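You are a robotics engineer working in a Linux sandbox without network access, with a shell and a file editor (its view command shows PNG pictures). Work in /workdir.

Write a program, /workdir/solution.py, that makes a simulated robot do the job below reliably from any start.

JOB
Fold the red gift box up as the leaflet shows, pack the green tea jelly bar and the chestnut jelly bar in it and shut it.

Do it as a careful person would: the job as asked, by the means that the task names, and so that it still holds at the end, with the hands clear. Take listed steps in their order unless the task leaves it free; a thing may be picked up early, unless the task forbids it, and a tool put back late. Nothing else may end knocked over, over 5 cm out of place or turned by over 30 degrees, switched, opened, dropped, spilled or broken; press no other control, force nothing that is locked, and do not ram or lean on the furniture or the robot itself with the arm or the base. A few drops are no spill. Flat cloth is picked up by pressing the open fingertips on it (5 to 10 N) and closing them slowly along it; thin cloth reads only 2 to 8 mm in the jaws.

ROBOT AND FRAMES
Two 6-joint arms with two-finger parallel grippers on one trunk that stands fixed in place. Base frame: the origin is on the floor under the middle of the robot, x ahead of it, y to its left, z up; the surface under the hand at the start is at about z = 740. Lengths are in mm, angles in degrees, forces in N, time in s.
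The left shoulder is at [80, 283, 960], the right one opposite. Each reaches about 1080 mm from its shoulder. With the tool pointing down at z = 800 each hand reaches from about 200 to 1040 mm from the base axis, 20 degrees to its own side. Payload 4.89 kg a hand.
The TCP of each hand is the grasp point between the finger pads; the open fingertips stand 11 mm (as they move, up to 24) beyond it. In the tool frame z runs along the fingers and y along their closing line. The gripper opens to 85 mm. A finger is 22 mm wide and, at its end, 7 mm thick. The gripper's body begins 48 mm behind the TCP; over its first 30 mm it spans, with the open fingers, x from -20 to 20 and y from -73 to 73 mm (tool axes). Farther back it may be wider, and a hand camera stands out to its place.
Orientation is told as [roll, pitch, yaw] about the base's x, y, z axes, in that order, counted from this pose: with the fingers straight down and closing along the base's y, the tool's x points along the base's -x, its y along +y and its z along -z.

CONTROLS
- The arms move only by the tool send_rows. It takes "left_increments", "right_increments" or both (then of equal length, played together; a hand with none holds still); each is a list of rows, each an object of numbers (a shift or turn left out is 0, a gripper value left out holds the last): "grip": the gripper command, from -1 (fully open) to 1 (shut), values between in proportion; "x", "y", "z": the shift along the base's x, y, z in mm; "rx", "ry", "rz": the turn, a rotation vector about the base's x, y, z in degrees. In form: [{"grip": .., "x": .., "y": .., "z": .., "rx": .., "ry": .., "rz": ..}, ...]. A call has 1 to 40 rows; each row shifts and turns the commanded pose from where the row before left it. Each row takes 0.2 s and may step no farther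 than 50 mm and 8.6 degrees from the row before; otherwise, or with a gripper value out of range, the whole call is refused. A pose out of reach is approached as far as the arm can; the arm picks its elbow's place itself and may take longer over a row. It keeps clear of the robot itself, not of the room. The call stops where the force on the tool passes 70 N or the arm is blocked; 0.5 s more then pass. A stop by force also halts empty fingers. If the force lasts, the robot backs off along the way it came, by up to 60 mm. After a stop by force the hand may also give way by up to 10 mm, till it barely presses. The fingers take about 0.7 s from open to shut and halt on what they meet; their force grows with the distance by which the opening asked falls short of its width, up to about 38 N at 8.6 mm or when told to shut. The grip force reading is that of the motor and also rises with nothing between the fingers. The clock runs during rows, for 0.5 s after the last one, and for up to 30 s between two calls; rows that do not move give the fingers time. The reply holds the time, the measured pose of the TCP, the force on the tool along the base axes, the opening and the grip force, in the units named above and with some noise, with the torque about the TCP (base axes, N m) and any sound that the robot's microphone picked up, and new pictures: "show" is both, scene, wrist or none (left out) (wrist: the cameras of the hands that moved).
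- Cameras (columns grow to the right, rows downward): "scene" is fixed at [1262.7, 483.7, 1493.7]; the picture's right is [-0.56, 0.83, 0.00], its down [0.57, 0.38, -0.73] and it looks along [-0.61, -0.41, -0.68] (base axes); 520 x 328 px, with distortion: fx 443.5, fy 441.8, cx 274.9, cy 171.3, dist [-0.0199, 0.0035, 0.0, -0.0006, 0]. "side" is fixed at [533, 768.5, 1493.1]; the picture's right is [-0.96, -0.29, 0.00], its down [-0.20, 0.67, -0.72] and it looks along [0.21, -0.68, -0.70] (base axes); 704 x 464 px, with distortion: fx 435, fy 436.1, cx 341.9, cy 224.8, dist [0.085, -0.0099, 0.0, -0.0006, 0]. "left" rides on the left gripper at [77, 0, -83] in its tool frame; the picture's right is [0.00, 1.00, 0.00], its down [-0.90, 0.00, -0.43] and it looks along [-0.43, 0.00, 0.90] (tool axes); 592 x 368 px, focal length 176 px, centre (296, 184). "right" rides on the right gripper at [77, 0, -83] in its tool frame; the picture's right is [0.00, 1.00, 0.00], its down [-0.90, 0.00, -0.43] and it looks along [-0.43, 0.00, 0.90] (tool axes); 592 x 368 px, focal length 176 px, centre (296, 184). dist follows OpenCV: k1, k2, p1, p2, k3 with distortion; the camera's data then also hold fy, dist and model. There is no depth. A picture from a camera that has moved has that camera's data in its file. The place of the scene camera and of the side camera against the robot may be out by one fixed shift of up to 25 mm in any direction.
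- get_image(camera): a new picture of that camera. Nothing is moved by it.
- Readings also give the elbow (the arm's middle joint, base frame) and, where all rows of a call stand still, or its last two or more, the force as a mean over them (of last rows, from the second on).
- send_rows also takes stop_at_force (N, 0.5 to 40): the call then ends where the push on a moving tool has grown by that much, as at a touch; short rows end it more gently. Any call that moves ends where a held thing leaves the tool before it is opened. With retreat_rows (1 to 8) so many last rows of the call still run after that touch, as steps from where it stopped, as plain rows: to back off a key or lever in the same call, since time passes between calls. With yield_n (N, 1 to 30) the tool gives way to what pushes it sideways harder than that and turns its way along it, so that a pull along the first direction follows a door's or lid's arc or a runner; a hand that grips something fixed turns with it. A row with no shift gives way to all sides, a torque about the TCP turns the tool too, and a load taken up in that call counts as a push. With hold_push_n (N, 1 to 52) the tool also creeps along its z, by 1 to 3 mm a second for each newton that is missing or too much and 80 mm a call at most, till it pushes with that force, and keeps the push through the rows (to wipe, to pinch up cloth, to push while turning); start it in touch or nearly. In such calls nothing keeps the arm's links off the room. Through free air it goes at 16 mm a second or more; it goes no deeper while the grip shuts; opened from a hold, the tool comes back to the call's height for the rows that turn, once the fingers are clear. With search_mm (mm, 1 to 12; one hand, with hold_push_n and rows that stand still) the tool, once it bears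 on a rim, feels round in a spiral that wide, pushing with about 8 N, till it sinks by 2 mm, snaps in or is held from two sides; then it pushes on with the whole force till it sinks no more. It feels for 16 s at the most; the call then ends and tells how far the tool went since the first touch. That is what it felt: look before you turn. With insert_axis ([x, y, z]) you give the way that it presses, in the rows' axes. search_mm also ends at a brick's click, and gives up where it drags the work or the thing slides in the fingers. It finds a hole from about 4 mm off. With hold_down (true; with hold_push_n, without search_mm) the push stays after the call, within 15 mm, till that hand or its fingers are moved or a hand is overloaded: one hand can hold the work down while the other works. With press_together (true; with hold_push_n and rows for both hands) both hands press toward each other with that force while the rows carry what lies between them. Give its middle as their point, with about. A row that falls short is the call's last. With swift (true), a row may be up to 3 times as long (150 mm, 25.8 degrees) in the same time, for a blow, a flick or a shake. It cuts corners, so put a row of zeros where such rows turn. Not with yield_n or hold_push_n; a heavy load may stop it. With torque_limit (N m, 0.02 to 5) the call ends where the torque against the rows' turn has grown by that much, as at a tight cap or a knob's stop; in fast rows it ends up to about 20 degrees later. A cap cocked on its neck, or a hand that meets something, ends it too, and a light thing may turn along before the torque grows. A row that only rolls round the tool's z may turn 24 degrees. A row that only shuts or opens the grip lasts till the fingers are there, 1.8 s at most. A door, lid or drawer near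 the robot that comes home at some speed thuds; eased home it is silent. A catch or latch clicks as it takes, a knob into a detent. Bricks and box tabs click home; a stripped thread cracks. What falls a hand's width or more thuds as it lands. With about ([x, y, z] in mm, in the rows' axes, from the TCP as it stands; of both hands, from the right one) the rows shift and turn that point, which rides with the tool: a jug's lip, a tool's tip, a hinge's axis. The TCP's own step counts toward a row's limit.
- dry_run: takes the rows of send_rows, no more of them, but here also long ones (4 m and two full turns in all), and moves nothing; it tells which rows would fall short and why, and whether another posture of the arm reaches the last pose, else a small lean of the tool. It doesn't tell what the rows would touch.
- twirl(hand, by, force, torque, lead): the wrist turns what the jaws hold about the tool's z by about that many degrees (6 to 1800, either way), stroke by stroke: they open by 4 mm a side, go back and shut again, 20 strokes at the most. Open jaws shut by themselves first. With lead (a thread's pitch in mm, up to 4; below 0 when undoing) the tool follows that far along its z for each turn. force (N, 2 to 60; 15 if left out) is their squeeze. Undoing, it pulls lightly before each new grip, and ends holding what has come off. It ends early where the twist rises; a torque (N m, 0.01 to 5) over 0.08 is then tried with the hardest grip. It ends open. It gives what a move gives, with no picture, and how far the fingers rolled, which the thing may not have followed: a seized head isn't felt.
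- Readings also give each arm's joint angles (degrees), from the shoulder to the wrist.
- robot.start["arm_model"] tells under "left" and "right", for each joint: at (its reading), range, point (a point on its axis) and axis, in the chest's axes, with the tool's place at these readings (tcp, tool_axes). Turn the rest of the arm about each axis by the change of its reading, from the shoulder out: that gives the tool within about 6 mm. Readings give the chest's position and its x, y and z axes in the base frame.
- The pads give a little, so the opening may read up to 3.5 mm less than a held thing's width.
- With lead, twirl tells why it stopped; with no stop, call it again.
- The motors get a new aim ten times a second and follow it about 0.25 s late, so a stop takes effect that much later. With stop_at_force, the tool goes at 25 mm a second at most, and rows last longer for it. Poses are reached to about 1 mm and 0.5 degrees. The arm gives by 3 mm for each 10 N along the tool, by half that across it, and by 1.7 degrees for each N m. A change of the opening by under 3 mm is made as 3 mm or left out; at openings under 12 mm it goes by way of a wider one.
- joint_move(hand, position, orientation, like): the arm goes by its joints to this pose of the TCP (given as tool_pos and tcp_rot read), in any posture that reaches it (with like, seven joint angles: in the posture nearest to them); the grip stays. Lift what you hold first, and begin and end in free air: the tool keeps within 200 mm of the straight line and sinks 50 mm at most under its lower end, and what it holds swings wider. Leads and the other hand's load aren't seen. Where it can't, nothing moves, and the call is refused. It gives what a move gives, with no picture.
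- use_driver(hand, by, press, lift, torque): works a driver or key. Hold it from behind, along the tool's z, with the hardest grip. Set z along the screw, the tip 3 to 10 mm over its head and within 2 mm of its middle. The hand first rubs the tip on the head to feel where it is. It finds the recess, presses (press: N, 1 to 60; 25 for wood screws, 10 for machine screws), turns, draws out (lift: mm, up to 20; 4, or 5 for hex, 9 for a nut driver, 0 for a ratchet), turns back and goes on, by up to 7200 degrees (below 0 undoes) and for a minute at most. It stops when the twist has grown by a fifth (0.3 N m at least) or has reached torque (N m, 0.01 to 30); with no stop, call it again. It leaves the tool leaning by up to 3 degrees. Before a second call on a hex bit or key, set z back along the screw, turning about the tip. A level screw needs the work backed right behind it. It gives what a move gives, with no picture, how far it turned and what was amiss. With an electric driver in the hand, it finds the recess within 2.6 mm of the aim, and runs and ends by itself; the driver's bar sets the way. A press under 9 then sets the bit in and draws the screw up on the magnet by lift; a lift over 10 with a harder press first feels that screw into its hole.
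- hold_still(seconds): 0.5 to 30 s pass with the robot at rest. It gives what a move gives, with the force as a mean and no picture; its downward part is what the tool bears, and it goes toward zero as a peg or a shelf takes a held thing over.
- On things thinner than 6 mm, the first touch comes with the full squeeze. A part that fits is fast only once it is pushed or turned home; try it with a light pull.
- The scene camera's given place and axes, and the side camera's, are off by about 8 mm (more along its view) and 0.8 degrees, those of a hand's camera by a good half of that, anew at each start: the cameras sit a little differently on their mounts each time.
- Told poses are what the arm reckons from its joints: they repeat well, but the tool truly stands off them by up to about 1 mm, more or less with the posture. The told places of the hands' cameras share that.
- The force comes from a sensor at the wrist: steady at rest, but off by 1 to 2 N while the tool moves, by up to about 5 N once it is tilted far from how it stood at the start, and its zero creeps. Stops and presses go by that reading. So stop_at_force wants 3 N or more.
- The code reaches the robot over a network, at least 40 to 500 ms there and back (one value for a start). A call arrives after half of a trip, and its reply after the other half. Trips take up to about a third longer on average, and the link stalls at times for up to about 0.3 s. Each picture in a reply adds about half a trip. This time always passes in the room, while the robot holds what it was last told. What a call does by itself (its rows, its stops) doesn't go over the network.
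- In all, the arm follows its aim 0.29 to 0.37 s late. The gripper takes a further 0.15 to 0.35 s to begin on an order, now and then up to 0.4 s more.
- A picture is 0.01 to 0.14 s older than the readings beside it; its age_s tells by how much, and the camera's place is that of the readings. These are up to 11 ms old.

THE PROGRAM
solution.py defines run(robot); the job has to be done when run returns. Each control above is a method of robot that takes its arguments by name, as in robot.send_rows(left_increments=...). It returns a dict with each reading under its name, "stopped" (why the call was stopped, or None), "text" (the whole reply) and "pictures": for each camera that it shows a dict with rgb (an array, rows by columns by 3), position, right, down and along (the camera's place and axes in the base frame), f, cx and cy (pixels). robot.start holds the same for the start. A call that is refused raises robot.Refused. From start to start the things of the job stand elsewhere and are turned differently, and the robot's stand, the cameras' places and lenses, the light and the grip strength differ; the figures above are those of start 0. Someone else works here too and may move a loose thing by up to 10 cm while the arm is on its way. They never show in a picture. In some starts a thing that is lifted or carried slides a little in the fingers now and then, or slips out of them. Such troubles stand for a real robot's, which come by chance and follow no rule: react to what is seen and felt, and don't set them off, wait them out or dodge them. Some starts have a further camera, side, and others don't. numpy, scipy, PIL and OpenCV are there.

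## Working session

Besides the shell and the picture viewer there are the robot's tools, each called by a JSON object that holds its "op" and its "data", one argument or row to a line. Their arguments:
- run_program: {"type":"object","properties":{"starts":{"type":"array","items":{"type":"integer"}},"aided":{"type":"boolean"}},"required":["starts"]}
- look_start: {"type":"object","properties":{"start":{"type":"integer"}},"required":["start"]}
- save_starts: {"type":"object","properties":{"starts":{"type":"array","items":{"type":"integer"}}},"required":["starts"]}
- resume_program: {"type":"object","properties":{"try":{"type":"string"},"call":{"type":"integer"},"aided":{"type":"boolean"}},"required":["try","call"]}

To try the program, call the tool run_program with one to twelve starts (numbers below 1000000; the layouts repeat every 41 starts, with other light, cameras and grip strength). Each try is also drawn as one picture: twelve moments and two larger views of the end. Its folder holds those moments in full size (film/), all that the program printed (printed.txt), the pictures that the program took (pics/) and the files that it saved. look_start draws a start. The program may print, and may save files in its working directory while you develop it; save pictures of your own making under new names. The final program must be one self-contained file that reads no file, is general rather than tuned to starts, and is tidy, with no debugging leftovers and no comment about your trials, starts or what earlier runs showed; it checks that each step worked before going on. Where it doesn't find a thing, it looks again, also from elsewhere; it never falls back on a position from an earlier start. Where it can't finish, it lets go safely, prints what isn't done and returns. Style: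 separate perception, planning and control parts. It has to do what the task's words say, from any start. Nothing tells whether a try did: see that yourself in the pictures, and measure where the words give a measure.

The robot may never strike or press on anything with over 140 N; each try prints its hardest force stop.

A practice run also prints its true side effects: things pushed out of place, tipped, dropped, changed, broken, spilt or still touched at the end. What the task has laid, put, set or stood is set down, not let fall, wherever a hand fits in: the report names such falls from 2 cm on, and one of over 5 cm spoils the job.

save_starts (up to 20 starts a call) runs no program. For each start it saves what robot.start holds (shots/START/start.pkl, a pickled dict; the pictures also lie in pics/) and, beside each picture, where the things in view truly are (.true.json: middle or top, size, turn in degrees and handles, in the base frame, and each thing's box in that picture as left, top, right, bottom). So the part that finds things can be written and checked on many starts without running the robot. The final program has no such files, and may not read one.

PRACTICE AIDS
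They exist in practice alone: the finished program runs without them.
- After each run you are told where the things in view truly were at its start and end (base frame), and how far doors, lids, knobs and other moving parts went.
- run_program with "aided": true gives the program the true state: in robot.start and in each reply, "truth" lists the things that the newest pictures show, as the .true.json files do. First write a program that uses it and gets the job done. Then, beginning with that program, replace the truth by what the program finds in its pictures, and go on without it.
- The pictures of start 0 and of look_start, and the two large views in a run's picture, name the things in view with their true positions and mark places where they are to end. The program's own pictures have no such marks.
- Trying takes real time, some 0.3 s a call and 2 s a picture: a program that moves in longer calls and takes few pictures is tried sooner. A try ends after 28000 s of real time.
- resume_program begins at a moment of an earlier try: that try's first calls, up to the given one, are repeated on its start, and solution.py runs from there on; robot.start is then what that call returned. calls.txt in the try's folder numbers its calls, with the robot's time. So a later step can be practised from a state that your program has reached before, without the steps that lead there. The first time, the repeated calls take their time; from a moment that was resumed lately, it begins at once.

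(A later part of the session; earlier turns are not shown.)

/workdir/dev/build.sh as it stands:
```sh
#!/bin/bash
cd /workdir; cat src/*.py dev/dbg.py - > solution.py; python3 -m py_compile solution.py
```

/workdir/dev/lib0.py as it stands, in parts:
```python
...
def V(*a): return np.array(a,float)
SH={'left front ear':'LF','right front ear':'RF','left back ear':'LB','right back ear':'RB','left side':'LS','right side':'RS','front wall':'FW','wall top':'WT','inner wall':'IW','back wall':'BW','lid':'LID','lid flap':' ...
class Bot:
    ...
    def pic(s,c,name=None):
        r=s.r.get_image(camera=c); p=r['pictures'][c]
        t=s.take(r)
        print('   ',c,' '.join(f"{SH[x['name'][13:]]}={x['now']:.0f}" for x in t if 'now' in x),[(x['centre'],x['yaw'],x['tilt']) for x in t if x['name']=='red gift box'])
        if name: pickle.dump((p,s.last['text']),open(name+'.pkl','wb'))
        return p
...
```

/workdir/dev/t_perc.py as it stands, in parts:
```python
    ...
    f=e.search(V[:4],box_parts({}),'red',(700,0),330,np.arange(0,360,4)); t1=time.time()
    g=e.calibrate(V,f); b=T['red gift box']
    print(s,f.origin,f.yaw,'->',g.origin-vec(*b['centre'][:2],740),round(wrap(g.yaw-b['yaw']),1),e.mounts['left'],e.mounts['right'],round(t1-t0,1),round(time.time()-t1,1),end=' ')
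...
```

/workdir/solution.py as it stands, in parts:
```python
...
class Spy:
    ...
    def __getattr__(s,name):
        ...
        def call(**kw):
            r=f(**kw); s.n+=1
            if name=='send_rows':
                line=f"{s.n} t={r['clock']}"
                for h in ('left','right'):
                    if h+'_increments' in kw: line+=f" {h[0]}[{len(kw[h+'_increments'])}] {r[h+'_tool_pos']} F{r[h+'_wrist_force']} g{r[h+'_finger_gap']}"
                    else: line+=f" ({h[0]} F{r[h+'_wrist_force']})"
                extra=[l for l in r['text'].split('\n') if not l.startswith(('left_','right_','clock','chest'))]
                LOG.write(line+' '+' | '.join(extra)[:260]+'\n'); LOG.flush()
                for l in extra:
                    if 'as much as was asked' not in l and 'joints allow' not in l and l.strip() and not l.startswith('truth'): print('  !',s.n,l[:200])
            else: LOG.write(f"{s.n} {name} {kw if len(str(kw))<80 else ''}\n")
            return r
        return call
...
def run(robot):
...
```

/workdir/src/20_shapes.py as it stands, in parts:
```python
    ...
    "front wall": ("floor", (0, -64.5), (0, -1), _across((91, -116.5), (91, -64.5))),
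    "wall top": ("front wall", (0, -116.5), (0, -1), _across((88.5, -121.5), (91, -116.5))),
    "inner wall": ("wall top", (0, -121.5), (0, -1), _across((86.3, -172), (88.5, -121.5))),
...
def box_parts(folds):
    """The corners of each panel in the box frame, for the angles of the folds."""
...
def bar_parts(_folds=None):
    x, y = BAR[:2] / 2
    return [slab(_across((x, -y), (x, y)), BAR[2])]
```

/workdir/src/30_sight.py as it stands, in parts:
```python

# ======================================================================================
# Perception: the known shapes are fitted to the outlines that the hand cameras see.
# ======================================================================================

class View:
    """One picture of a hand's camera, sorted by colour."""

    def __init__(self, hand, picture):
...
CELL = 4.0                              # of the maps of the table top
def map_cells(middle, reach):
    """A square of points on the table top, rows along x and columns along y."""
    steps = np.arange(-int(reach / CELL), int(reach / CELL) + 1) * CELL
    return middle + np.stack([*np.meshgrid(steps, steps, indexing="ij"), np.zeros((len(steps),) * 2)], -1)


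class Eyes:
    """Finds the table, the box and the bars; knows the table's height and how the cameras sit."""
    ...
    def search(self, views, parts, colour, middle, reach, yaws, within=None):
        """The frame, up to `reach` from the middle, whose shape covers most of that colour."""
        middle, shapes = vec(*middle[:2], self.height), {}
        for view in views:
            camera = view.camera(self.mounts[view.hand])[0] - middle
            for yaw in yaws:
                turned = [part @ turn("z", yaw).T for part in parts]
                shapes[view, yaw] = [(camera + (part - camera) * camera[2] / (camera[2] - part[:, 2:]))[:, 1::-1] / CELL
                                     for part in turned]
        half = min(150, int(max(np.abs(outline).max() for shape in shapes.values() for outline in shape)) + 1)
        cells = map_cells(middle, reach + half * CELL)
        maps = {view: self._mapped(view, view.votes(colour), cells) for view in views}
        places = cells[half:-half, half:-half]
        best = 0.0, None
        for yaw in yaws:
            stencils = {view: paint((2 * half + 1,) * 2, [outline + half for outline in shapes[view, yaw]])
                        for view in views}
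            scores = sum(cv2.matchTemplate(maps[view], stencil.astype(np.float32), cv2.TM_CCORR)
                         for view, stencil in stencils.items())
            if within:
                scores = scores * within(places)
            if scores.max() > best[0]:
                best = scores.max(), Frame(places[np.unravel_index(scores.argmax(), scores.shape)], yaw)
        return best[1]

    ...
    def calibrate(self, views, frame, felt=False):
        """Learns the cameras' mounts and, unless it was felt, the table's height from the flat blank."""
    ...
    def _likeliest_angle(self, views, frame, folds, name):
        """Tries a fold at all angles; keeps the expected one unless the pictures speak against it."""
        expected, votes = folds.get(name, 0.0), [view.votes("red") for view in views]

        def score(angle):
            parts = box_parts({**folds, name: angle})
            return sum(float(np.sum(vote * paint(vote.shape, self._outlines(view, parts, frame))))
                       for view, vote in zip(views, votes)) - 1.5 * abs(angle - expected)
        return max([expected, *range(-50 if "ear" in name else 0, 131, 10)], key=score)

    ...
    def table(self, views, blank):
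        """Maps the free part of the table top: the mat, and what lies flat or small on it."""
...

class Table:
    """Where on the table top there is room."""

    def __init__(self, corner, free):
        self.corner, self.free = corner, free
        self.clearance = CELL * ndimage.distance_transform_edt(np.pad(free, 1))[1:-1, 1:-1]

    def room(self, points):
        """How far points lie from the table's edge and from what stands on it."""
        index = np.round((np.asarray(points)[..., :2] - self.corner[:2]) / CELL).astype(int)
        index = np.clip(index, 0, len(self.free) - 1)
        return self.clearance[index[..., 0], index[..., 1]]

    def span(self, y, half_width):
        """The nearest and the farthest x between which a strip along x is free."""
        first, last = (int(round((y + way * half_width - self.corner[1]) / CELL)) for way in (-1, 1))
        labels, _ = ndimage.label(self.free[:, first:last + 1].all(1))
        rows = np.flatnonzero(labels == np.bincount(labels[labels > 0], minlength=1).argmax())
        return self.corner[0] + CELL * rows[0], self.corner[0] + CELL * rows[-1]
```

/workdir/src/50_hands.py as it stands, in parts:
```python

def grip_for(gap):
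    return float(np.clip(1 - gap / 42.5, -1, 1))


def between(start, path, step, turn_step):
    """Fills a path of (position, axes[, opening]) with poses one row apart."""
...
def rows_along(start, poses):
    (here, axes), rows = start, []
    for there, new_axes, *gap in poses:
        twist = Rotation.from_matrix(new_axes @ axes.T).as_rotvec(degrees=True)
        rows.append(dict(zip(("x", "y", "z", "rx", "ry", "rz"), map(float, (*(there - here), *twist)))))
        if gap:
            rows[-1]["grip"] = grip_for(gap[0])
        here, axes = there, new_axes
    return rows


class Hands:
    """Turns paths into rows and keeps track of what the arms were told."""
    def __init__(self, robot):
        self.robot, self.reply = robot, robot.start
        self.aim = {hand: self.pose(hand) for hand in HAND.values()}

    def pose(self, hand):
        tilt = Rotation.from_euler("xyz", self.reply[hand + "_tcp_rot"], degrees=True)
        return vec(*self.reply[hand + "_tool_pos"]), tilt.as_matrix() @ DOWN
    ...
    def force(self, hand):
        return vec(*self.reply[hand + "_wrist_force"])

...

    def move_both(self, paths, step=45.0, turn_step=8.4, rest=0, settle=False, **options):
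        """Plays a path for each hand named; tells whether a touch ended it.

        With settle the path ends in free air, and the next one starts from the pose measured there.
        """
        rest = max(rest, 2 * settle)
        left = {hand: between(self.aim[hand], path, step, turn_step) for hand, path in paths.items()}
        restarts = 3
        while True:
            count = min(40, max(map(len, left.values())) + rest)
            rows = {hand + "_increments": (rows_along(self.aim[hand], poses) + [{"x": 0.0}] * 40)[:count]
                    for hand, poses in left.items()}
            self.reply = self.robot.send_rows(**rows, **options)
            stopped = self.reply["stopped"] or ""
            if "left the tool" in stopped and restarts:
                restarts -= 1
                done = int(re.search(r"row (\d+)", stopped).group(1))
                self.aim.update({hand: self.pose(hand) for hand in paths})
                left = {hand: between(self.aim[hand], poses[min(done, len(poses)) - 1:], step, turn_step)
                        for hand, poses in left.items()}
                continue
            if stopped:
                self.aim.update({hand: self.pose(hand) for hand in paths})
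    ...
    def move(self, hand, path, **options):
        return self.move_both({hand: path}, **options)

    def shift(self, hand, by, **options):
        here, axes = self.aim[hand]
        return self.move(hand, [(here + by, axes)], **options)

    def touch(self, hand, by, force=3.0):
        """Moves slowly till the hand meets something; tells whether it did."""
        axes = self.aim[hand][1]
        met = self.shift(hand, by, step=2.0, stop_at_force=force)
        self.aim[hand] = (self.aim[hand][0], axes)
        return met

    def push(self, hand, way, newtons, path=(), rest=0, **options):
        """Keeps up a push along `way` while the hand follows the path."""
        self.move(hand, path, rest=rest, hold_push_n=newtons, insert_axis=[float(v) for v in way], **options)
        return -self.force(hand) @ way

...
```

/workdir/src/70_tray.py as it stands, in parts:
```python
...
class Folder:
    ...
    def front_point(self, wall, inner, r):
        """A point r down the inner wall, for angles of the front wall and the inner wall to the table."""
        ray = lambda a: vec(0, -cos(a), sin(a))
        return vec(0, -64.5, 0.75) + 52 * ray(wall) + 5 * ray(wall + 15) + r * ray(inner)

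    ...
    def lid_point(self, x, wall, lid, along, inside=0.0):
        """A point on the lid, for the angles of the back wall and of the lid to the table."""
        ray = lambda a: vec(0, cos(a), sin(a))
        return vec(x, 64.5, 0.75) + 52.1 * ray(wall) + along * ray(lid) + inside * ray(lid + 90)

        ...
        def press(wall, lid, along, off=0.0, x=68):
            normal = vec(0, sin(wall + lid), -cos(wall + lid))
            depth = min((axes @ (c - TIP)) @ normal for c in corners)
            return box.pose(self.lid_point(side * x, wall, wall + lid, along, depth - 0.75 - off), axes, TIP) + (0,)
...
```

View /workdir/dev/m2.png

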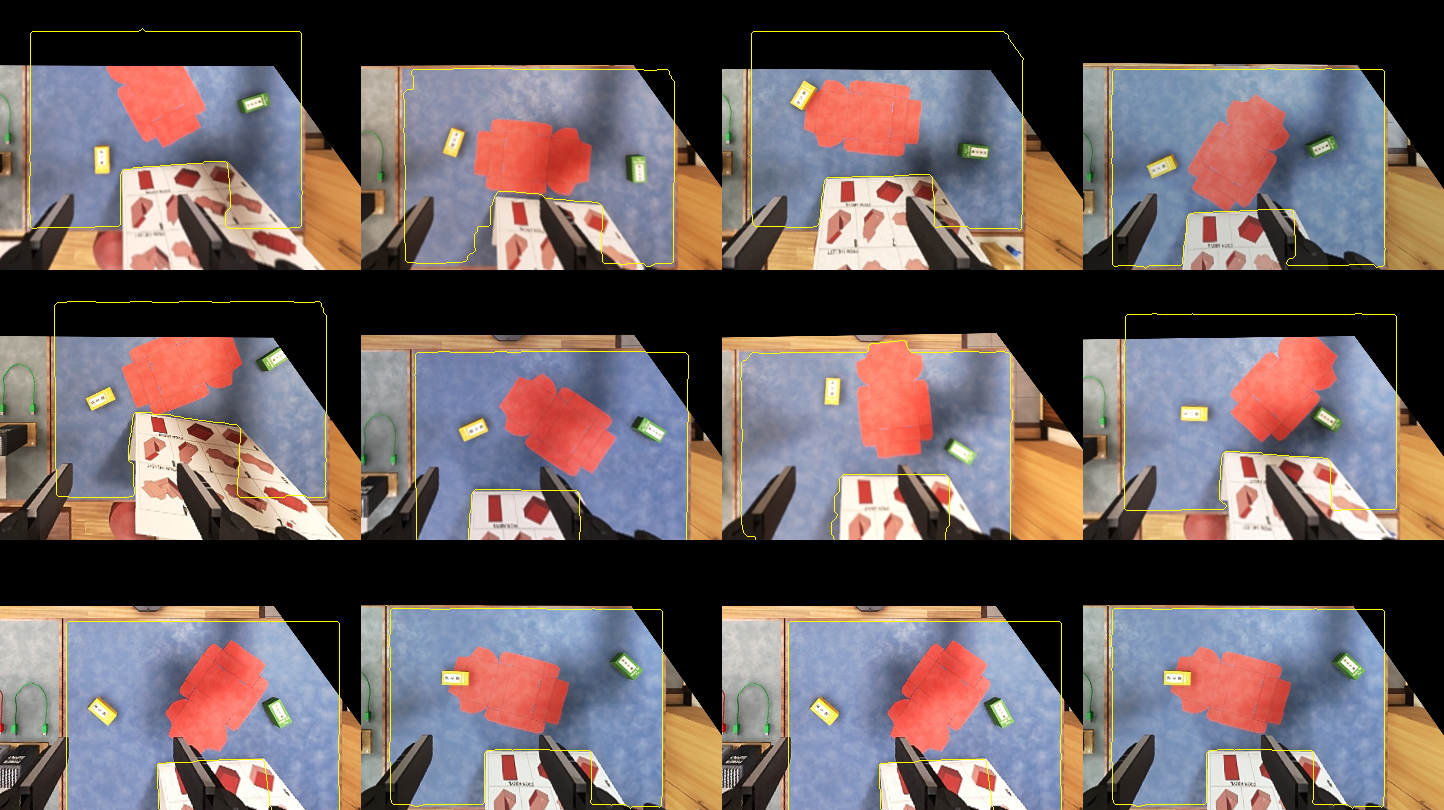

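```bash
cd /workdir; mv src/70_tray.py dev/70_tray_aided_v2.py; cat > src/10_base.py <<'E'
"""Folds the red gift box, packs the two jelly bars in it and shuts it.

Parts: the shapes of the things, perception, planning, control, and the job that ties them together.
Lengths are in mm, angles in degrees, forces in N.
"""
import re

import cv2
import numpy as np
from scipy import ndimage
from scipy.spatial.transform import Rotation

HAND = {-1: "left", 1: "right"}         # by side: the sign of x in the box frame
UP = np.array([0.0, 0.0, 1.0])
DOWN = np.diag([-1.0, 1.0, -1.0])       # tool axes at roll = pitch = yaw = 0
ROUGH_TABLE_HEIGHT = 740.0              # until it is seen and felt


class Failed(Exception):
    """A step did not work."""


def vec(*values):
    return np.array(values, float)


def sin(degrees):
    return np.sin(np.radians(degrees))


def cos(degrees):
    return np.cos(np.radians(degrees))


def wrap(degrees, period=360.0):
    return (degrees + period / 2) % period - period / 2


def turn(degrees):
    """Rotation matrix about z."""
    return vec((cos(degrees), -sin(degrees), 0), (sin(degrees), cos(degrees), 0), (0, 0, 1))


class Frame:
    """A level frame: origin in base coordinates and yaw."""

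    def __init__(self, origin, yaw):
        self.origin, self.yaw = np.array(origin, float), float(yaw)
        self.axes = turn(yaw)

    def to_base(self, points):
        return np.asarray(points, float) @ self.axes.T + self.origin

    def from_base(self, points):
        return (np.asarray(points, float) - self.origin) @ self.axes

    def pose(self, point, axes, tool_point, *gap):
        """The TCP pose that puts tool_point at point, with the jaws' opening if one is given."""
        axes = self.axes @ axes
        return (self.to_base(point) - axes @ tool_point, axes, *gap)
E
sed -i 's/turn("z", yaw)/turn(yaw)/' src/30_sight.py
python3 - <<'E'
s=open('/workdir/src/30_sight.py').read()
a=s.index("class Table:")
s=s[:a]+'''class Table:
    """Where on the table top there is room."""

    def __init__(self, corner, free):
        self.corner = corner
        self.clearance = CELL * ndimage.distance_transform_edt(np.pad(free, 1))[1:-1, 1:-1]
        starts = free.argmax(0)
        first = int(np.median(starts[free.any(0)]))
        self.near = corner[0] + CELL * first
        beyond = ~free[first + 40:]
        self.ends = np.where(free[first + 40], self.near + CELL * (39 + beyond.argmax(0)), np.inf)

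    def _index(self, values, axis):
        return np.clip(np.round((values - self.corner[axis]) / CELL).astype(int), 0, len(self.ends) - 1)

    def room(self, points):
        """How far points lie from the table's edge and from what stands on it."""
        return self.clearance[self._index(points[..., 0], 0), self._index(points[..., 1], 1)]

    def far(self, ys):
        """How far along x the table is free at each y."""
        return self.ends[self._index(ys, 1)]
'''
open('/workdir/src/30_sight.py','w').write(s)
E
cat > src/40_plan.py <<'E'


# ======================================================================================
# Planning: where the box is to lie, and the paths of the hands. A path is a list of
# (TCP position, tool axes[, opening]) in the base frame. Nothing here moves the robot.
# ======================================================================================

SQUARE = -90.0                          # the box's yaw with its front toward the robot
EASY_X = 590.0                          # where both hands get at the box best
RIGHT, BACK = vec(1, 0, 0), vec(0, 1, 0)


def tip(gap=0.0):
    """The point between the fingertips' ends, in the tool frame, at an opening."""
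    return vec(0, 0, np.sqrt(57.5 ** 2 - (gap / 2 - 5.7) ** 2) - 33.2)


TIP = tip()


def tool_axes(camera, up=UP):
    """Tool axes with the fingers pointing against `up` and the camera toward `camera`."""
    z = -np.asarray(up, float) / np.linalg.norm(up)
    x = camera - z * (camera @ z)
    x = x / np.linalg.norm(x)
    return np.stack([x, np.cross(z, x), z], 1)


def outward(side, lean=0.0):
    """Tool axes in the box frame, with the camera and the lean toward the hand's own side."""
    return tool_axes(side * RIGHT, vec(side * sin(lean), 0, cos(lean)))


def overview_pose(side, x, height, y=220):
    return vec(x, -side * y, height + 390), DOWN, 85


def look_pose(side, middle):
    return Frame(middle, SQUARE).pose((side * 110, 0, 215), outward(side, 30), TIP, 0)


class Places:
    """Where the box lies for each stage, between the table's edge and what stands behind."""

    def __init__(self, table, height):
        def behind(y):
            return table.far(y + np.arange(-100, 101, CELL)).min()

        y = max(np.arange(-60, 61, 20), key=lambda y: min(behind(y) - table.near, 500) - 0.05 * abs(y))
        near, far = table.near, behind(y)
        if far - near > 488:
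            tray = np.clip(EASY_X, near + 190, far - 298)
        else:
            tray = min(near + 155, far - 298)   # the inner wall's edge stands clear of the table's
        lid = min(far - 365, max(EASY_X, near + 80))
        shut = max(lid, min(EASY_X - 30, far - 275))
        self.tray, self.lid, self.shut = (Frame((x, y, height), SQUARE) for x in (tray, lid, shut))


def blank_rim():
    """Points along the convex outline of the flat blank."""
    corners = cv2.convexHull(np.concatenate(box_parts({}))[:, :2].astype(np.float32))[:, 0]
    rim = np.concatenate([np.linspace(a, b, 12) for a, b in zip(corners, np.roll(corners, -1, 0))])
    return np.pad(rim, ((0, 0), (0, 1)))


def sweep(start, goal, table):
    """The frames through which the flat blank is slid and turned to the goal."""
    middle, rim, angle = vec(0, 55, 0), blank_rim(), wrap(goal.yaw - start.yaw)
    frames = [start]
    for share in np.linspace(0, 1, int(abs(angle) / 4) + 6)[1:-1]:
        yaw = start.yaw + share * angle
        origin = (1 - share) * start.to_base(middle) + share * goal.to_base(middle) - turn(yaw) @ middle
        points = Frame(origin, yaw).to_base(rim)
        origin[0] += min(max(0.0, table.near - points[:, 0].min()), (table.far(points[:, 1]) - points[:, 0]).min() - 15)
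        frames.append(Frame(origin, yaw))
    return frames + [goal]


def sweep_path(frames):
    """The side whose hand slides the blank, and its path with the open fingertips on a side panel."""
    spot = min((vec(x, 0, CARD) for x in (-117, 117)), key=lambda spot: max(f.to_base(spot)[0] for f in frames))
    side = -1 if np.mean([frame.to_base(spot)[1] for frame in frames]) > 0 else 1
    halfway = frames[len(frames) // 2]
    camera = max((RIGHT, -RIGHT), key=lambda way: (halfway.axes @ way) @ vec(-1, -0.3 * side, 0))
    return side, [frame.pose(spot, tool_axes(camera), tip(85), 85) for frame in frames]


def leeway(points, frames, places):
    """How far points keep from the blank on its way and from where the fingers work beside the box."""
    gaps = []
    for frame, width in [(frame, 143) for frame in frames] + [(places.tray, 190), (places.lid, 190)]:
        beyond = np.abs(frame.from_base(points)[..., :2] - (0, 55)) - (width, 229)
        gaps.append(np.linalg.norm(np.maximum(beyond, 0), axis=-1))
    return np.min(gaps, 0)


def parking_place(side, bar, frames, places, table):
    """The nearest place on the bar's own side where it is out of the way."""
    spots = map_cells(places.tray.to_base((side * 400, 30, 0)), 170)[::2, ::2].reshape(-1, 3)
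    cost = (np.linalg.norm(spots - bar.origin, axis=1) + 10 * np.maximum(0, 90 - leeway(spots, frames, places))
            + 20 * np.maximum(0, 70 - table.room(spots)))
    return Frame(spots[cost.argmin()], SQUARE)


def as_gripped(side, bar):
    """The bar's frame, turned by half a turn where that takes the camera away from the table's middle."""
    easy = SQUARE + 35 * side
    return Frame(bar.origin, easy + wrap(bar.yaw - easy, 180))


def bar_pose(bar, height, *gap):
    """The hand on a bar whose underside is that high."""
    return bar.pose((0, 0, 8 + height), tool_axes(-BACK), tip(BAR[0]), *gap)


def bar_slot(box, side):
    return Frame(box.to_base((side * 32.5, 2, 0)), box.yaw)


def carry_path(bar, box, side):
    """Takes a bar low over the table to the box, and over its wall to above its place."""
    start, path = box.from_base(bar.origin), []
    if side * start[0] > 170:
        path = [bar_pose(bar, 12)]
        path += [bar_pose(Frame(box.to_base((x, 2, 0)), box.yaw), 12) for x in (start[0], side * 160)]
        bar = Frame(box.to_base((side * 160, 2, 0)), box.yaw)
    return path + [bar_pose(bar, 66), bar_pose(bar_slot(box, side), 66)]


class Panel:
    """The paths that raise a panel lying on the table, with the narrow face of the shut fingers."""

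    def __init__(self, box, edge, out, depth):
        self.box, self.edge, self.out, self.depth = box, vec(*edge, 0), out, depth
        self.axes, self.lead = tool_axes(out), TIP - vec(11, 0, 0)

    def at(self, beyond, height):
        return self.box.pose(self.edge + beyond * self.out + height * UP, self.axes, self.lead, 0)

    def on_arc(self, angle, short, sink=0.0):
        """The fingertip at an angle round the crease, that much short of the panel's edge."""
        radius = self.depth - short
        return self.at(radius * cos(angle) - self.depth, radius * sin(angle) - sink)

    def flick(self, top):
        """Lifts the edge by friction until the crease gives, so that it stays a little off the table."""
        path = [self.at(self.depth * (cos(a) - 1) - 3, self.depth * sin(a))
                for a in (0, 3, 9, *np.linspace(16, top, int(top / 8) - 1))]
        return path + [self.at(8, self.depth * sin(top)), self.at(8, 6)]

    def fold(self, peak):
        """Folds the raised panel over to the peak, for card springs back by about half."""
        path = [self.at(4, 1), self.at(-1.8, 1)] + [self.on_arc(a, 2, 6) for a in (12, 17, 23, 30, 37, 45)]
        path += [self.on_arc(60, 8, 3), self.on_arc(75, 11)]
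        path += [self.on_arc(a, 8, -1) for a in np.arange(90, peak, 15)] + [self.on_arc(peak, 7, -1)] * 2
        return path + [self.on_arc(a, 7, -2) for a in np.arange(peak - 20, 80, -20)] + [
            self.at(30 - self.depth, self.depth + 12), self.at(30 - self.depth, 110)]


def ear_path(box, side, end, stand):
    """Folds an ear (end: -1 front, 1 back) of a side that stands at that angle.

    The jaws turn it in like a fork, then pinch it against the side to set the crease.
    """
    up, inward = vec(side * cos(stand), 0, sin(stand)), vec(-side * sin(stand), 0, cos(stand))
    hinge, away = vec(side * 91, end * 62.25, CARD / 2), end * BACK

    def jaws(beyond, inside, height, gap, twist):
        axes = tool_axes(-away * cos(twist) - inward * sin(twist), up)
        return box.pose(hinge + height * up + beyond * away + inside * inward, axes, TIP, gap)

    def fork(angle, height=28, gap=5):
        return jaws(42 * cos(angle), 42 * sin(angle), height, gap, angle)

    def tongs(beyond, gap, clear=6, height=26):
        return jaws(beyond, gap / 2 - clear, height, gap, 180)

    path = [jaws(33, -17, 85, 54, 0), jaws(33, -17, 28, 54, 0), jaws(34, -14, 28, 34, 0), jaws(37, -8, 28, 18, 0),
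            jaws(40, -3, 28, 5, 0), fork(0)]
    path += [fork(a) for a in (*range(0, 125, 8), *range(125, 70, -8))]
    path += [fork(70, 28, 20), fork(70, 80, 20), tongs(47, 42, 6, 80)]
    path += [tongs(47, 42), tongs(20, 42), tongs(0, 42), tongs(-12, 34), tongs(-24, 28)]
    path += [tongs(-28, 24, 5), tongs(-28, 16, 3)] + [tongs(-28, 10, 1)] * 5
    path += [tongs(-28, 18, 1), tongs(-28, 26, 0), tongs(-28, 34, 0), tongs(-20, 42, 0), tongs(0, 42, 1),
             tongs(18, 42, 3), tongs(18, 42, 3, 85)]
    return path


FRONT_GAP = 46                          # of the jaws that bring the front wall up


def front_paths(box, edge):
    """The right hand folds the inner wall over, brings the front wall up and turns to straddle it."""
    corner = tip(FRONT_GAP) + vec(-11, -FRONT_GAP / 2 - 3.5, 0)

    def at(y, z, camera=-BACK):
        return box.pose((29, y, z), tool_axes(camera), corner, FRONT_GAP)

    def on_arc(angle, radius, sink):
        return at(edge + 53 - radius * cos(angle), radius * sin(angle) - sink)

    def on_inner_wall(wall):
        y, z = vec(-64.5, CARD / 2) + sum(length * vec(-cos(wall + angle), sin(wall + angle))
                                          for length, angle in ((52, 0), (5, 15), (36, 83)))
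        return at(y, z)

    over = [at(edge - 6, 8), at(edge - 6, 3), at(edge + 1, 3)] + [on_arc(a, 51, 6) for a in (12, 17, 23, 30, 37, 45)]
    over += [on_arc(60, 44, 3), on_arc(75, 39, 0), on_arc(88, 38, 0)]
    return over, [on_inner_wall(a) for a in (16, 27, 38, 49, 60, 75, 90)], [at(-25, 62), at(-25, 62, RIGHT)]


def straddle_path(box, stages):
    """The right hand's jaws across the front wall, from (outer finger's y, inner finger's y, height)."""
    return [box.pose((40, (outer + inner) / 2, z), outward(1), tip(inner - outer), inner - outer)
            for outer, inner, z in stages for _ in range(2)]


def ridge_pose(box, height, y=-60):
    """The left hand's fingertips over the top of the front wall."""
    return box.pose((-45, y, height), outward(-1, 14), TIP, 0)


def lid_point(x, wall, lid, along, inside=0.0):
    """A point of the lid, for the folds of the back wall and of the lid."""
    def ray(angle):
        return vec(0, cos(angle), sin(angle))
    return vec(x, 64.5, CARD / 2) + 52.1 * ray(wall) + along * ray(wall + lid) + inside * ray(wall + lid + 90)


def wing_pose(box, wall, gap, off=0.0):
    """The right hand on the right wing, which serves as a handle for the back wall."""
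    up = vec(0, cos(wall + 50), sin(wall + 50))
    return box.pose(lid_point(87.5, wall, 0, 62, 15) + off * up, tool_axes(-BACK, up), TIP, gap)


def lid_pose(box, wall, lid, x=68):
    """The right hand's shut fingers, from the side, against the lid's outer face.

    They bear close to the lid's crease until the back wall stands, or the wings would catch on the ears.
    """
    axes = tool_axes(-BACK, vec(sin(60), 0, cos(60)))
    normal = vec(0, sin(wall + lid), -cos(wall + lid))
    depth = min(axes @ vec(a, b, -c) @ normal for a in (-11, 11) for b in (-7, 7) for c in (0, 22))
    along = np.interp(lid, (10, 30, 45, 58, 70), (8, 18, 32, 60, 90))
    return box.pose(lid_point(x, wall, lid, along, depth - CARD / 2), axes, TIP, 0)


def tuck_pose(box, lid, flap, along=30, off=0.0):
    """The left hand's shut fingers against the flap's outer face."""
    angle = 90 + lid + flap
    point = (lid_point(-5, 90, lid, 122.1) + along * vec(0, cos(angle), sin(angle))
             + (CARD / 2 + off) * vec(0, sin(angle), -cos(angle)))
    return box.pose(point, tool_axes(-RIGHT, vec(-0.3, -0.5, 1)), TIP + (0, 7, 0), 0)
E
python3 - <<'E'
s=open('/workdir/src/50_hands.py').read()
s='''

# ======================================================================================
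# Control: paths become rows for the arms.
# ======================================================================================

'''+s.lstrip('\n')
s=s.replace('''def grip_for(gap):
    return float(np.clip(1 - gap / 42.5, -1, 1))


''','').replace('rows[-1]["grip"] = grip_for(gap[0])','rows[-1]["grip"] = float(np.clip(1 - gap[0] / 42.5, -1, 1))')
s=s.replace('''        self.aim = {hand: self.pose(hand) for hand in HAND.values()}

    def pose''','''        self.aim = {hand: self.pose(hand) for hand in HAND.values()}
        self.clicks = 0

    def pose''')
s=s.replace('''            stopped = self.reply["stopped"] or ""
''','''            self.clicks += str(self.reply.get("heard", "")).count("click")
            stopped = self.reply["stopped"] or ""
''')
s=s.replace("rest=0, settle=False, **options):\n        \"\"\"Plays","rest=0, settle=False, restarts=3, **options):\n        \"\"\"Plays").replace("        restarts = 3\n","")
s=s.replace('''the pose measured there.
''','''the pose measured there.
        Card that leaves the jaws ends a call; the path is then taken up again, that many times.
''')
s+='''
    def pictures(self, hands):
        """A new picture from each of these hands, which are at rest."""
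        return [View(hand, self.robot.get_image(camera=hand)["pictures"][hand]) for hand in hands]
'''
open('/workdir/src/50_hands.py','w').write(s)
E
cat > src/60_job.py <<'E'


# ======================================================================================
# The job: each step is done, looked at, and done again if it did not work.
# ======================================================================================

TRIES = 3


class Job:
    def __init__(self, robot):
        self.hands, self.eyes = Hands(robot), Eyes(ROUGH_TABLE_HEIGHT)
        self.table = self.places = self.box = None
        self.folds, self.bars = {}, {}

    def steps(self):
        return [
            ("find the box and the bars", self.survey),
            ("lay the blank square to the robot", self.lay_out),
            ("fold the left side up", lambda: self.fold_side(-1)),
            ("fold the right side up", lambda: self.fold_side(1)),
            ("fold the left ears in", lambda: self.fold_ears(-1)),
            ("fold the right ears in", lambda: self.fold_ears(1)),
            ("fold the front wall over and lock its tabs", self.fold_front),
            ("crease the left wing", lambda: self.fold_wing(-1)),
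            ("crease the right wing", lambda: self.fold_wing(1)),
            ("crease the flap", self.fold_flap),
            ("fold the back wall up", self.fold_back),
            ("pack the " + BARS[-1][0], lambda: self.pack(-1)),
            ("pack the " + BARS[1][0], lambda: self.pack(1)),
            ("shut the lid", self.shut),
        ]

    # ---- looking

    def view_from(self, poses):
        paths = {HAND[side]: [pose] for side, pose in poses.items()}
        self.hands.move_both(paths, settle=True)
        return self.hands.pictures(paths)

    def overview(self, x=None, y=220):
        x = self.table.near + 270 if x is None else x
        return self.view_from({side: overview_pose(side, x, self.eyes.height, y) for side in HAND})

    def other_views(self):
        """Pictures of the whole table, from one place after another."""
        for ahead, y in ((270, 220), (170, 330), (380, 300)):
            yield self.overview(self.table.near + ahead, y)

    def find_anywhere(self, views):
        middle = (700, 0) if self.table is None else (self.table.near + 280, 0)
        yaws = np.arange(-180, 180, 4) if not self.folds else SQUARE + np.arange(-60, 61, 4)
        return self.eyes.search(views, box_parts(self.folds), "red", middle, 360, yaws)

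    def look(self, sides=HAND, unsure=()):
        """Finds the box anew, with the angles of the folds named."""
        middle = self.box.to_base((0, 20 if self.folds.get("back wall") else 55, 0))
        middle[0] = min(middle[0], self.places.tray.origin[0] + 100) if self.places else middle[0]
        views = self.view_from({side: look_pose(side, middle) for side in sides})
        found = self.eyes.box(views, self.box, self.folds, unsure)
        if found is None and len(sides) == 2:
            for views in self.other_views():
                found = self.find_anywhere(views)
                found = found and self.eyes.box(views, found, self.folds, unsure)
                if found:
                    break
        if found is None:
            raise Failed("the box is not to be seen as it should be")
        self.box = found

    def find_bar(self, side, views=None):
        """Finds a bar anywhere on the table."""
        def on_table(points):
            return self.table.room(points) > 10

        middle = (self.table.near + 320, -side * 200)
        bar = views and self.eyes.bar(views, BARS[side][1], middle, 400, on_table)
        others = self.other_views()
        while not bar:
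            views = next(others, None)
            if views is None:
                raise Failed(f"the {BARS[side][0]} is not to be seen")
            bar = self.eyes.bar(views, BARS[side][1], middle, 400, on_table)
        self.bars[side] = bar

    def survey(self):
        """Maps the table, feels its height, and learns from the flat blank how the cameras sit."""
        hands, eyes = self.hands, self.eyes
        hands.move_both({hand: [(vec(*here[:2], eyes.height + 390), axes)] for hand, (here, axes) in hands.aim.items()})
        for stations in (((470, 220), (700, 220)), ((420, 330), (600, 150), (780, 300)), ((520, 160), (660, 360))):
            far = [view for x, y in stations for view in self.overview(x, y)]
            blank = self.find_anywhere(far)
            blank = blank and eyes.calibrate(far, blank)
            if not blank:
                continue
            self.table = eyes.table(far, blank)
            middle = blank.to_base((0, 55, 0))
            middle[:2] = min(middle[0], self.table.near + 300), np.clip(middle[1], -80, 80)
            near = self.view_from({side: look_pose(side, middle) for side in HAND})
            blank = eyes.calibrate(far + near, blank)
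            if blank and self.feel_table(blank):
                self.box = eyes.calibrate(far + near, blank, felt=True)
                if self.box:
                    self.table = eyes.table(far, self.box)
                    self.places = Places(self.table, eyes.height)
                    return
        raise Failed("the flat box is not to be seen")

    def feel_table(self, blank):
        """Touches the mat beside the blank's middle; tells whether it was at about the height seen."""
        hands, eyes = self.hands, self.eyes
        spots = map_cells(vec(self.table.near + 200, 0, eyes.height), 200)[::3, ::3].reshape(-1, 3)
        beyond = np.abs(blank.from_base(spots)[:, :2] - (0, 0)) - (60, 40)
        spot = spots[np.argmin(np.maximum(beyond, 0).sum(1) + 0.01 * np.linalg.norm(spots - blank.origin, axis=1))]
        side = -1 if spot[1] > 0 else 1
        above = [Frame(spot, SQUARE).pose((0, 0, z), outward(side), TIP, 0) for z in (120, 40)]
        hands.move_both({HAND[side]: above, HAND[-side]: [overview_pose(-side, 550, eyes.height, 420)]}, settle=True)
        hands.shift(HAND[side], -26 * UP, step=5.0, stop_at_force=4)
        met = hands.touch(HAND[side], -30 * UP)
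        felt = hands.point(HAND[side], TIP)[2] - CARD
        hands.move(HAND[side], above[:1], settle=True)
        if met and abs(felt - eyes.height) < 14:
            eyes.height = felt
            return True
        return False

    # ---- trying again

    def back_off(self):
        """Loosens the jaws and takes both hands up."""
        hands, paths = self.hands, {}
        for hand in HAND.values():
            here, axes = hands.aim[hand] = hands.pose(hand)
            gap = hands.gap(hand) + (12 if hands.reply[hand + "_grip_force"] > 5 else 0)
            paths[hand] = [(here, axes, gap)] * 4 + [(vec(*here[:2], max(here[2], self.eyes.height + 190)), axes)]
        hands.move_both(paths, step=25, settle=True)

    def until(self, done, action, check, tries=TRIES):
        for _ in range(tries):
            if done():
                return
            try:
                action()
            except Failed as trouble:
                print("Backing off:", trouble)
                self.back_off()
            check()
        if not done():
            raise Failed("it did not work in several tries")

    def fold(self, action, wanted, along=None):
        """Does a fold till it shows; wanted holds (least, expected, most) for each angle."""
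        def done():
            return all(least <= self.folds.get(name, 0) <= most for name, (least, _, most) in wanted.items())

        def check():
            expected = {**{name: angles[1] for name, angles in wanted.items()}, **(along or {})}
            self.folds.update(expected)
            self.look(unsure=list(expected))
        self.until(done, action, check)

    # ---- laying the blank out

    def lay_out(self):
        def in_the_way():
            frames = sweep(self.box, self.places.tray, self.table)
            return [side for side, bar in self.bars.items()
                    if leeway(bar.to_base(bar_parts()[0]), frames, self.places).min() < 12]

        def done():
            goal = self.places.tray
            return (abs(wrap(self.box.yaw - goal.yaw)) < 2.5 and np.linalg.norm(self.box.origin - goal.origin) < 25
                    and not in_the_way())

        def action():
            frames, blocking = sweep(self.box, self.places.tray, self.table), in_the_way()
            for side in blocking:
                self.park(side, parking_place(side, self.bars[side], frames, self.places, self.table))
            if not blocking:
                self.slide_blank(frames)

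        def check():
            for views in self.other_views():
                found = self.find_anywhere(views)
                found = found and self.eyes.box(views, found, {})
                if found:
                    self.box = found
                    for side in BARS:
                        self.find_bar(side, views)
                    return
            raise Failed("the flat box is not to be seen")

        check()
        self.until(done, action, check, tries=8)
        self.look()

    def stand_aside(self, side):
        return [overview_pose(side, self.table.near + 150, self.eyes.height - 40, 460)]

    def slide_blank(self, frames):
        """Presses the open fingertips on the blank, which then slides over the mat with them."""
        hands = self.hands
        side, path = sweep_path(frames)
        hand, (start, axes, gap) = HAND[side], path[0]
        hands.move_both({hand: [(start + 250 * UP, axes, gap), (start + 150 * UP, axes, gap)],
                         HAND[-side]: self.stand_aside(-side)}, settle=True)
        found = self.eyes.box(hands.pictures([hand]), self.box, {})
        if found is None or np.linalg.norm(found.origin - self.box.origin) > 10:
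            raise Failed("the blank is not where it was")
        hands.move(hand, [(start + 8 * UP, axes)])
        if not hands.touch(hand, -14 * UP):
            raise Failed("the fingers met no card")
        hands.push(hand, -UP, 12, rest=4)
        sink = (hands.aim[hand][0] - start)[2] * UP
        hands.move(hand, [(there + sink, axes) for there, axes, _ in path], step=20, turn_step=5, rest=1)
        hands.shift(hand, 150 * UP)

    # ---- bars

    def pick(self, side):
        """Grips a bar across its width, after a look from right above it; gives its frame as gripped."""
        hands, hand = self.hands, HAND[side]
        bar = as_gripped(side, self.bars[side])
        hands.move(hand, [bar_pose(bar, 170, 85)])
        for _ in range(TRIES):
            seen = self.eyes.bar(self.view_from({side: bar_pose(bar, 70, 85)}), BARS[side][1], bar.origin, 130)
            if seen is None:
                raise Failed(f"the {BARS[side][0]} is not where it was")
            before, bar = bar, as_gripped(side, seen)
            if np.linalg.norm(bar.origin - before.origin) < 12:
                break
        hands.move(hand, [bar_pose(bar, 60, 72), bar_pose(bar, 26, 72)], rest=1)
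        if hands.move(hand, [bar_pose(bar, 0)], step=5, stop_at_force=8):
            raise Failed(f"the fingers came down on something at the {BARS[side][0]}")
        hands.move(hand, [bar_pose(bar, 0, 48)], rest=5)
        self.check_grip(hand)
        return bar

    def check_grip(self, hand):
        if not (48.5 < self.hands.gap(hand) < 57 and self.hands.reply[hand + "_grip_force"] > 5):
            raise Failed("the bar is not in the jaws")

    def carry(self, hand, path, place, height):
        """Carries the bar to above a place and sets it down; if it will not go down, takes it back."""
        hands, start = self.hands, self.hands.aim[hand]
        hands.move(hand, path, step=30, rest=1, restarts=0)
        self.check_grip(hand)
        if height > 12 and hands.move(hand, [bar_pose(place, 10)], step=5, stop_at_force=5, restarts=0):
            if hands.pose(hand)[0][2] > bar_pose(place, 30)[0][2]:
                hands.move(hand, path[::-1], step=30, rest=1, restarts=0)
                self.set_down(hand, start)
                raise Failed("the bar met the box's wall")
        self.set_down(hand, bar_pose(place, 0))

    def set_down(self, hand, pose):
        hands = self.hands
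        hands.move(hand, [(pose[0] - 5 * UP, pose[1])], step=2, stop_at_force=3, restarts=0)
        hands.move(hand, [(*hands.aim[hand], 58)], rest=3)
        hands.shift(hand, 110 * UP, step=25)

    def park(self, side, place):
        bar = self.pick(side)
        self.carry(HAND[side], [bar_pose(bar, 12), bar_pose(place, 12)], place, 12)

    def packed(self, side):
        """Tells whether a bar lies on the box's floor, clear of the flap and the wings."""
        corners = self.box.from_base(self.bars[side].to_base(bar_parts()[0]))
        return (side * corners[:, 0]).min() > 0 and np.all(np.abs(corners[:, :2] - (0, 2)) < (80, 57))

    def pack(self, side):
        hands, hand = self.hands, HAND[side]

        def action():
            self.look()
            bar = self.pick(side)
            self.carry(hand, carry_path(bar, self.box, side), bar_slot(self.box, side), 66)

        def check():
            slot = bar_slot(self.box, side)
            hands.move(hand, [bar_pose(slot, 190, 85)])
            views = self.view_from({side: bar_pose(slot, 130, 85)})
            self.box = self.eyes.box(views, self.box, self.folds) or self.box
            bar = self.eyes.bar(views, BARS[side][1], slot.origin, 70)
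            if bar:
                self.bars[side] = bar
            else:
                self.find_bar(side)

        self.until(lambda: self.packed(side), action, check, tries=5)

    # ---- folding

    def hold(self, side, spot, place, lean=(0.36, 0)):
        """One hand presses the box down at a spot and slides it to its place; the other takes a last look."""
        hands, hand = self.hands, HAND[side]
        axes, spot = tool_axes(side * RIGHT, vec(side * lean[0], lean[1], 1)), vec(*spot, 0)
        hands.move(hand, [self.box.pose(spot + z * UP, axes, TIP, 0) for z in (140, 75)], rest=1)
        self.look([-side])
        hands.move(hand, [self.box.pose(spot + z * UP, axes, TIP) for z in (75, 13)])
        if not hands.touch(hand, -16 * UP, 4):
            raise Failed("the fingers met no card")
        way = (place.origin - self.box.origin) * (1, 1, 0)
        if np.linalg.norm(way) > 6:
            hands.push(hand, -UP, 14, rest=4)
            here, axes = hands.aim[hand]
            hands.move(hand, [(here + way * (1 + 1.5 / np.linalg.norm(way)), axes)] * 2 + [(here + way, axes)], step=20)
            self.box = Frame(self.box.origin + way, self.box.yaw)
        hands.press(hand, 24)
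        self.look([-side])
        if np.linalg.norm((self.box.from_base(hands.point(hand, TIP)) - spot)[:2]) > 12:
            raise Failed("the box is not held where it should be")

    def let_go(self, side):
        self.hands.shift(HAND[side], 125 * UP)

    def flick(self, hand, panel, top=40):
        """Feels for the table and the panel's edge, then lifts the edge."""
        hands = self.hands

        def fingertip():
            return self.box.from_base(hands.point(hand, panel.lead)) - panel.edge

        hands.move(hand, [panel.at(5, 110), panel.at(5, 7)], settle=True)
        on_table = hands.move(hand, [panel.at(5, -4)], step=2, stop_at_force=3)
        panel.edge[2] += fingertip()[2] if on_table else 0
        sink = 2 if on_table else 4
        hands.move(hand, [panel.at(5, -sink)])
        for reach in (3, 5.5, 8, 10.5):
            hands.move(hand, [panel.at(-reach, -sink)], step=3, rest=1)
            if hands.force(hand) @ self.box.axes @ panel.out > 7:
                panel.edge += (fingertip() @ panel.out + 0.6) * panel.out
                hands.move(hand, panel.flick(top), settle=True)
                return
        raise Failed("the fingers met no edge")

    def raise_panel(self, side, name, panel, peak):
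        if self.folds.get(name, 0) < 10:
            self.flick(HAND[side], panel)
        else:
            self.hands.move(HAND[side], [panel.at(8, 110), panel.at(8, 6)], settle=True)
        self.hands.move(HAND[side], panel.fold(peak))
        self.let_go(-side)

    def fold_side(self, side):
        name = HAND[side] + " side"

        def action():
            self.hold(-side, (-side * 25, 0), self.places.tray)
            self.raise_panel(side, name, Panel(self.box, (side * 143, 0), side * RIGHT, 52), 180)
        self.fold(action, {name: (75, 86, 100)}, {f"{HAND[side]} {end} ear": -38 for end in ("front", "back")})

    def fold_ears(self, side):
        ears = {1: HAND[side] + " back ear", -1: HAND[side] + " front ear"}

        def action():
            self.hold(-side, (-side * 25, 0), self.box)
            for end, name in ears.items():
                if self.folds[name] < 80:
                    self.hands.move(HAND[side], ear_path(self.box, side, end, 86))
            self.let_go(-side)
        self.fold(action, {name: (80, 92, 106) for name in ears.values()}, {HAND[side] + " side": 86})

    def fold_front(self):
        hands = self.hands

        def action():
            self.hold(-1, (0, 45), self.places.tray, lean=(0.3, 0.27))
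            box, panel = self.box, Panel(self.box, (0, -172), -BACK, 53)
            hands.move("right", [box.pose((70, -170, 130), panel.axes, TIP)])
            if self.folds.get("inner wall", 0) < 10:
                self.flick("right", panel, top=50)
            for path, step in zip(front_paths(box, panel.edge[1]), (45, 12, 45)):
                hands.move("right", path, step=step)
            hands.move("right", straddle_path(box, [(-73, -28, 52), (-65.5, -27, 45), (-65.5, -35, 35)]), step=6)
            here, axes = hands.aim["left"]
            hands.move("left", [(here + 95 * UP, axes), ridge_pose(box, 110, 20)], settle=True)
            hands.move("right", straddle_path(box, [(-65.5, -44, 28), (-65.5, -52, 23), (-65.5, -58, 21)]), step=6)
            hands.move("left", [ridge_pose(box, 100), ridge_pose(box, 64)], settle=True)
            hands.clicks = 0
            for height in (54, 51, 48, 46, 44):
                hands.move("left", [ridge_pose(box, height)], step=3, rest=2)
                if hands.clicks >= 2 or hands.force("left")[2] > 32:
                    break
            hands.move("left", [ridge_pose(box, 120)])
            hands.move("right", straddle_path(box, [(-75, -45, 21), (-75, -45, 21), (-75, -45, 120)]))

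        self.fold(action, {"front wall": (84, 90, 96), "wall top": (70, 87, 110), "inner wall": (75, 92, 110)},
                  {f"{hand} side": 89 for hand in HAND.values()})
        self.folds.update({f"{hand} front ear": 90 for hand in HAND.values()})

    def fold_wing(self, side):
        name = HAND[side] + " wing"

        def action():
            self.hold(-side, (-side * 25, 180), self.places.lid)
            self.raise_panel(side, name, Panel(self.box, (side * 133.5, 194), side * RIGHT, 46), 171)
        self.fold(action, {name: (80, 92, 105)})

    def fold_flap(self):
        def action():
            self.hold(-1, (-25, 180), self.places.lid)
            panel = Panel(self.box, (20, 283.5), BACK, 44.8)
            self.hands.move("right", [self.box.pose((110, 280, 140), panel.axes, TIP)])
            self.raise_panel(1, "flap", panel, 120)
            self.hands.shift("right", self.box.axes @ vec(100, 0, 60))
        self.fold(action, {"flap": (45, 62, 90)})

    def fold_back(self):
        hands = self.hands

        def action():
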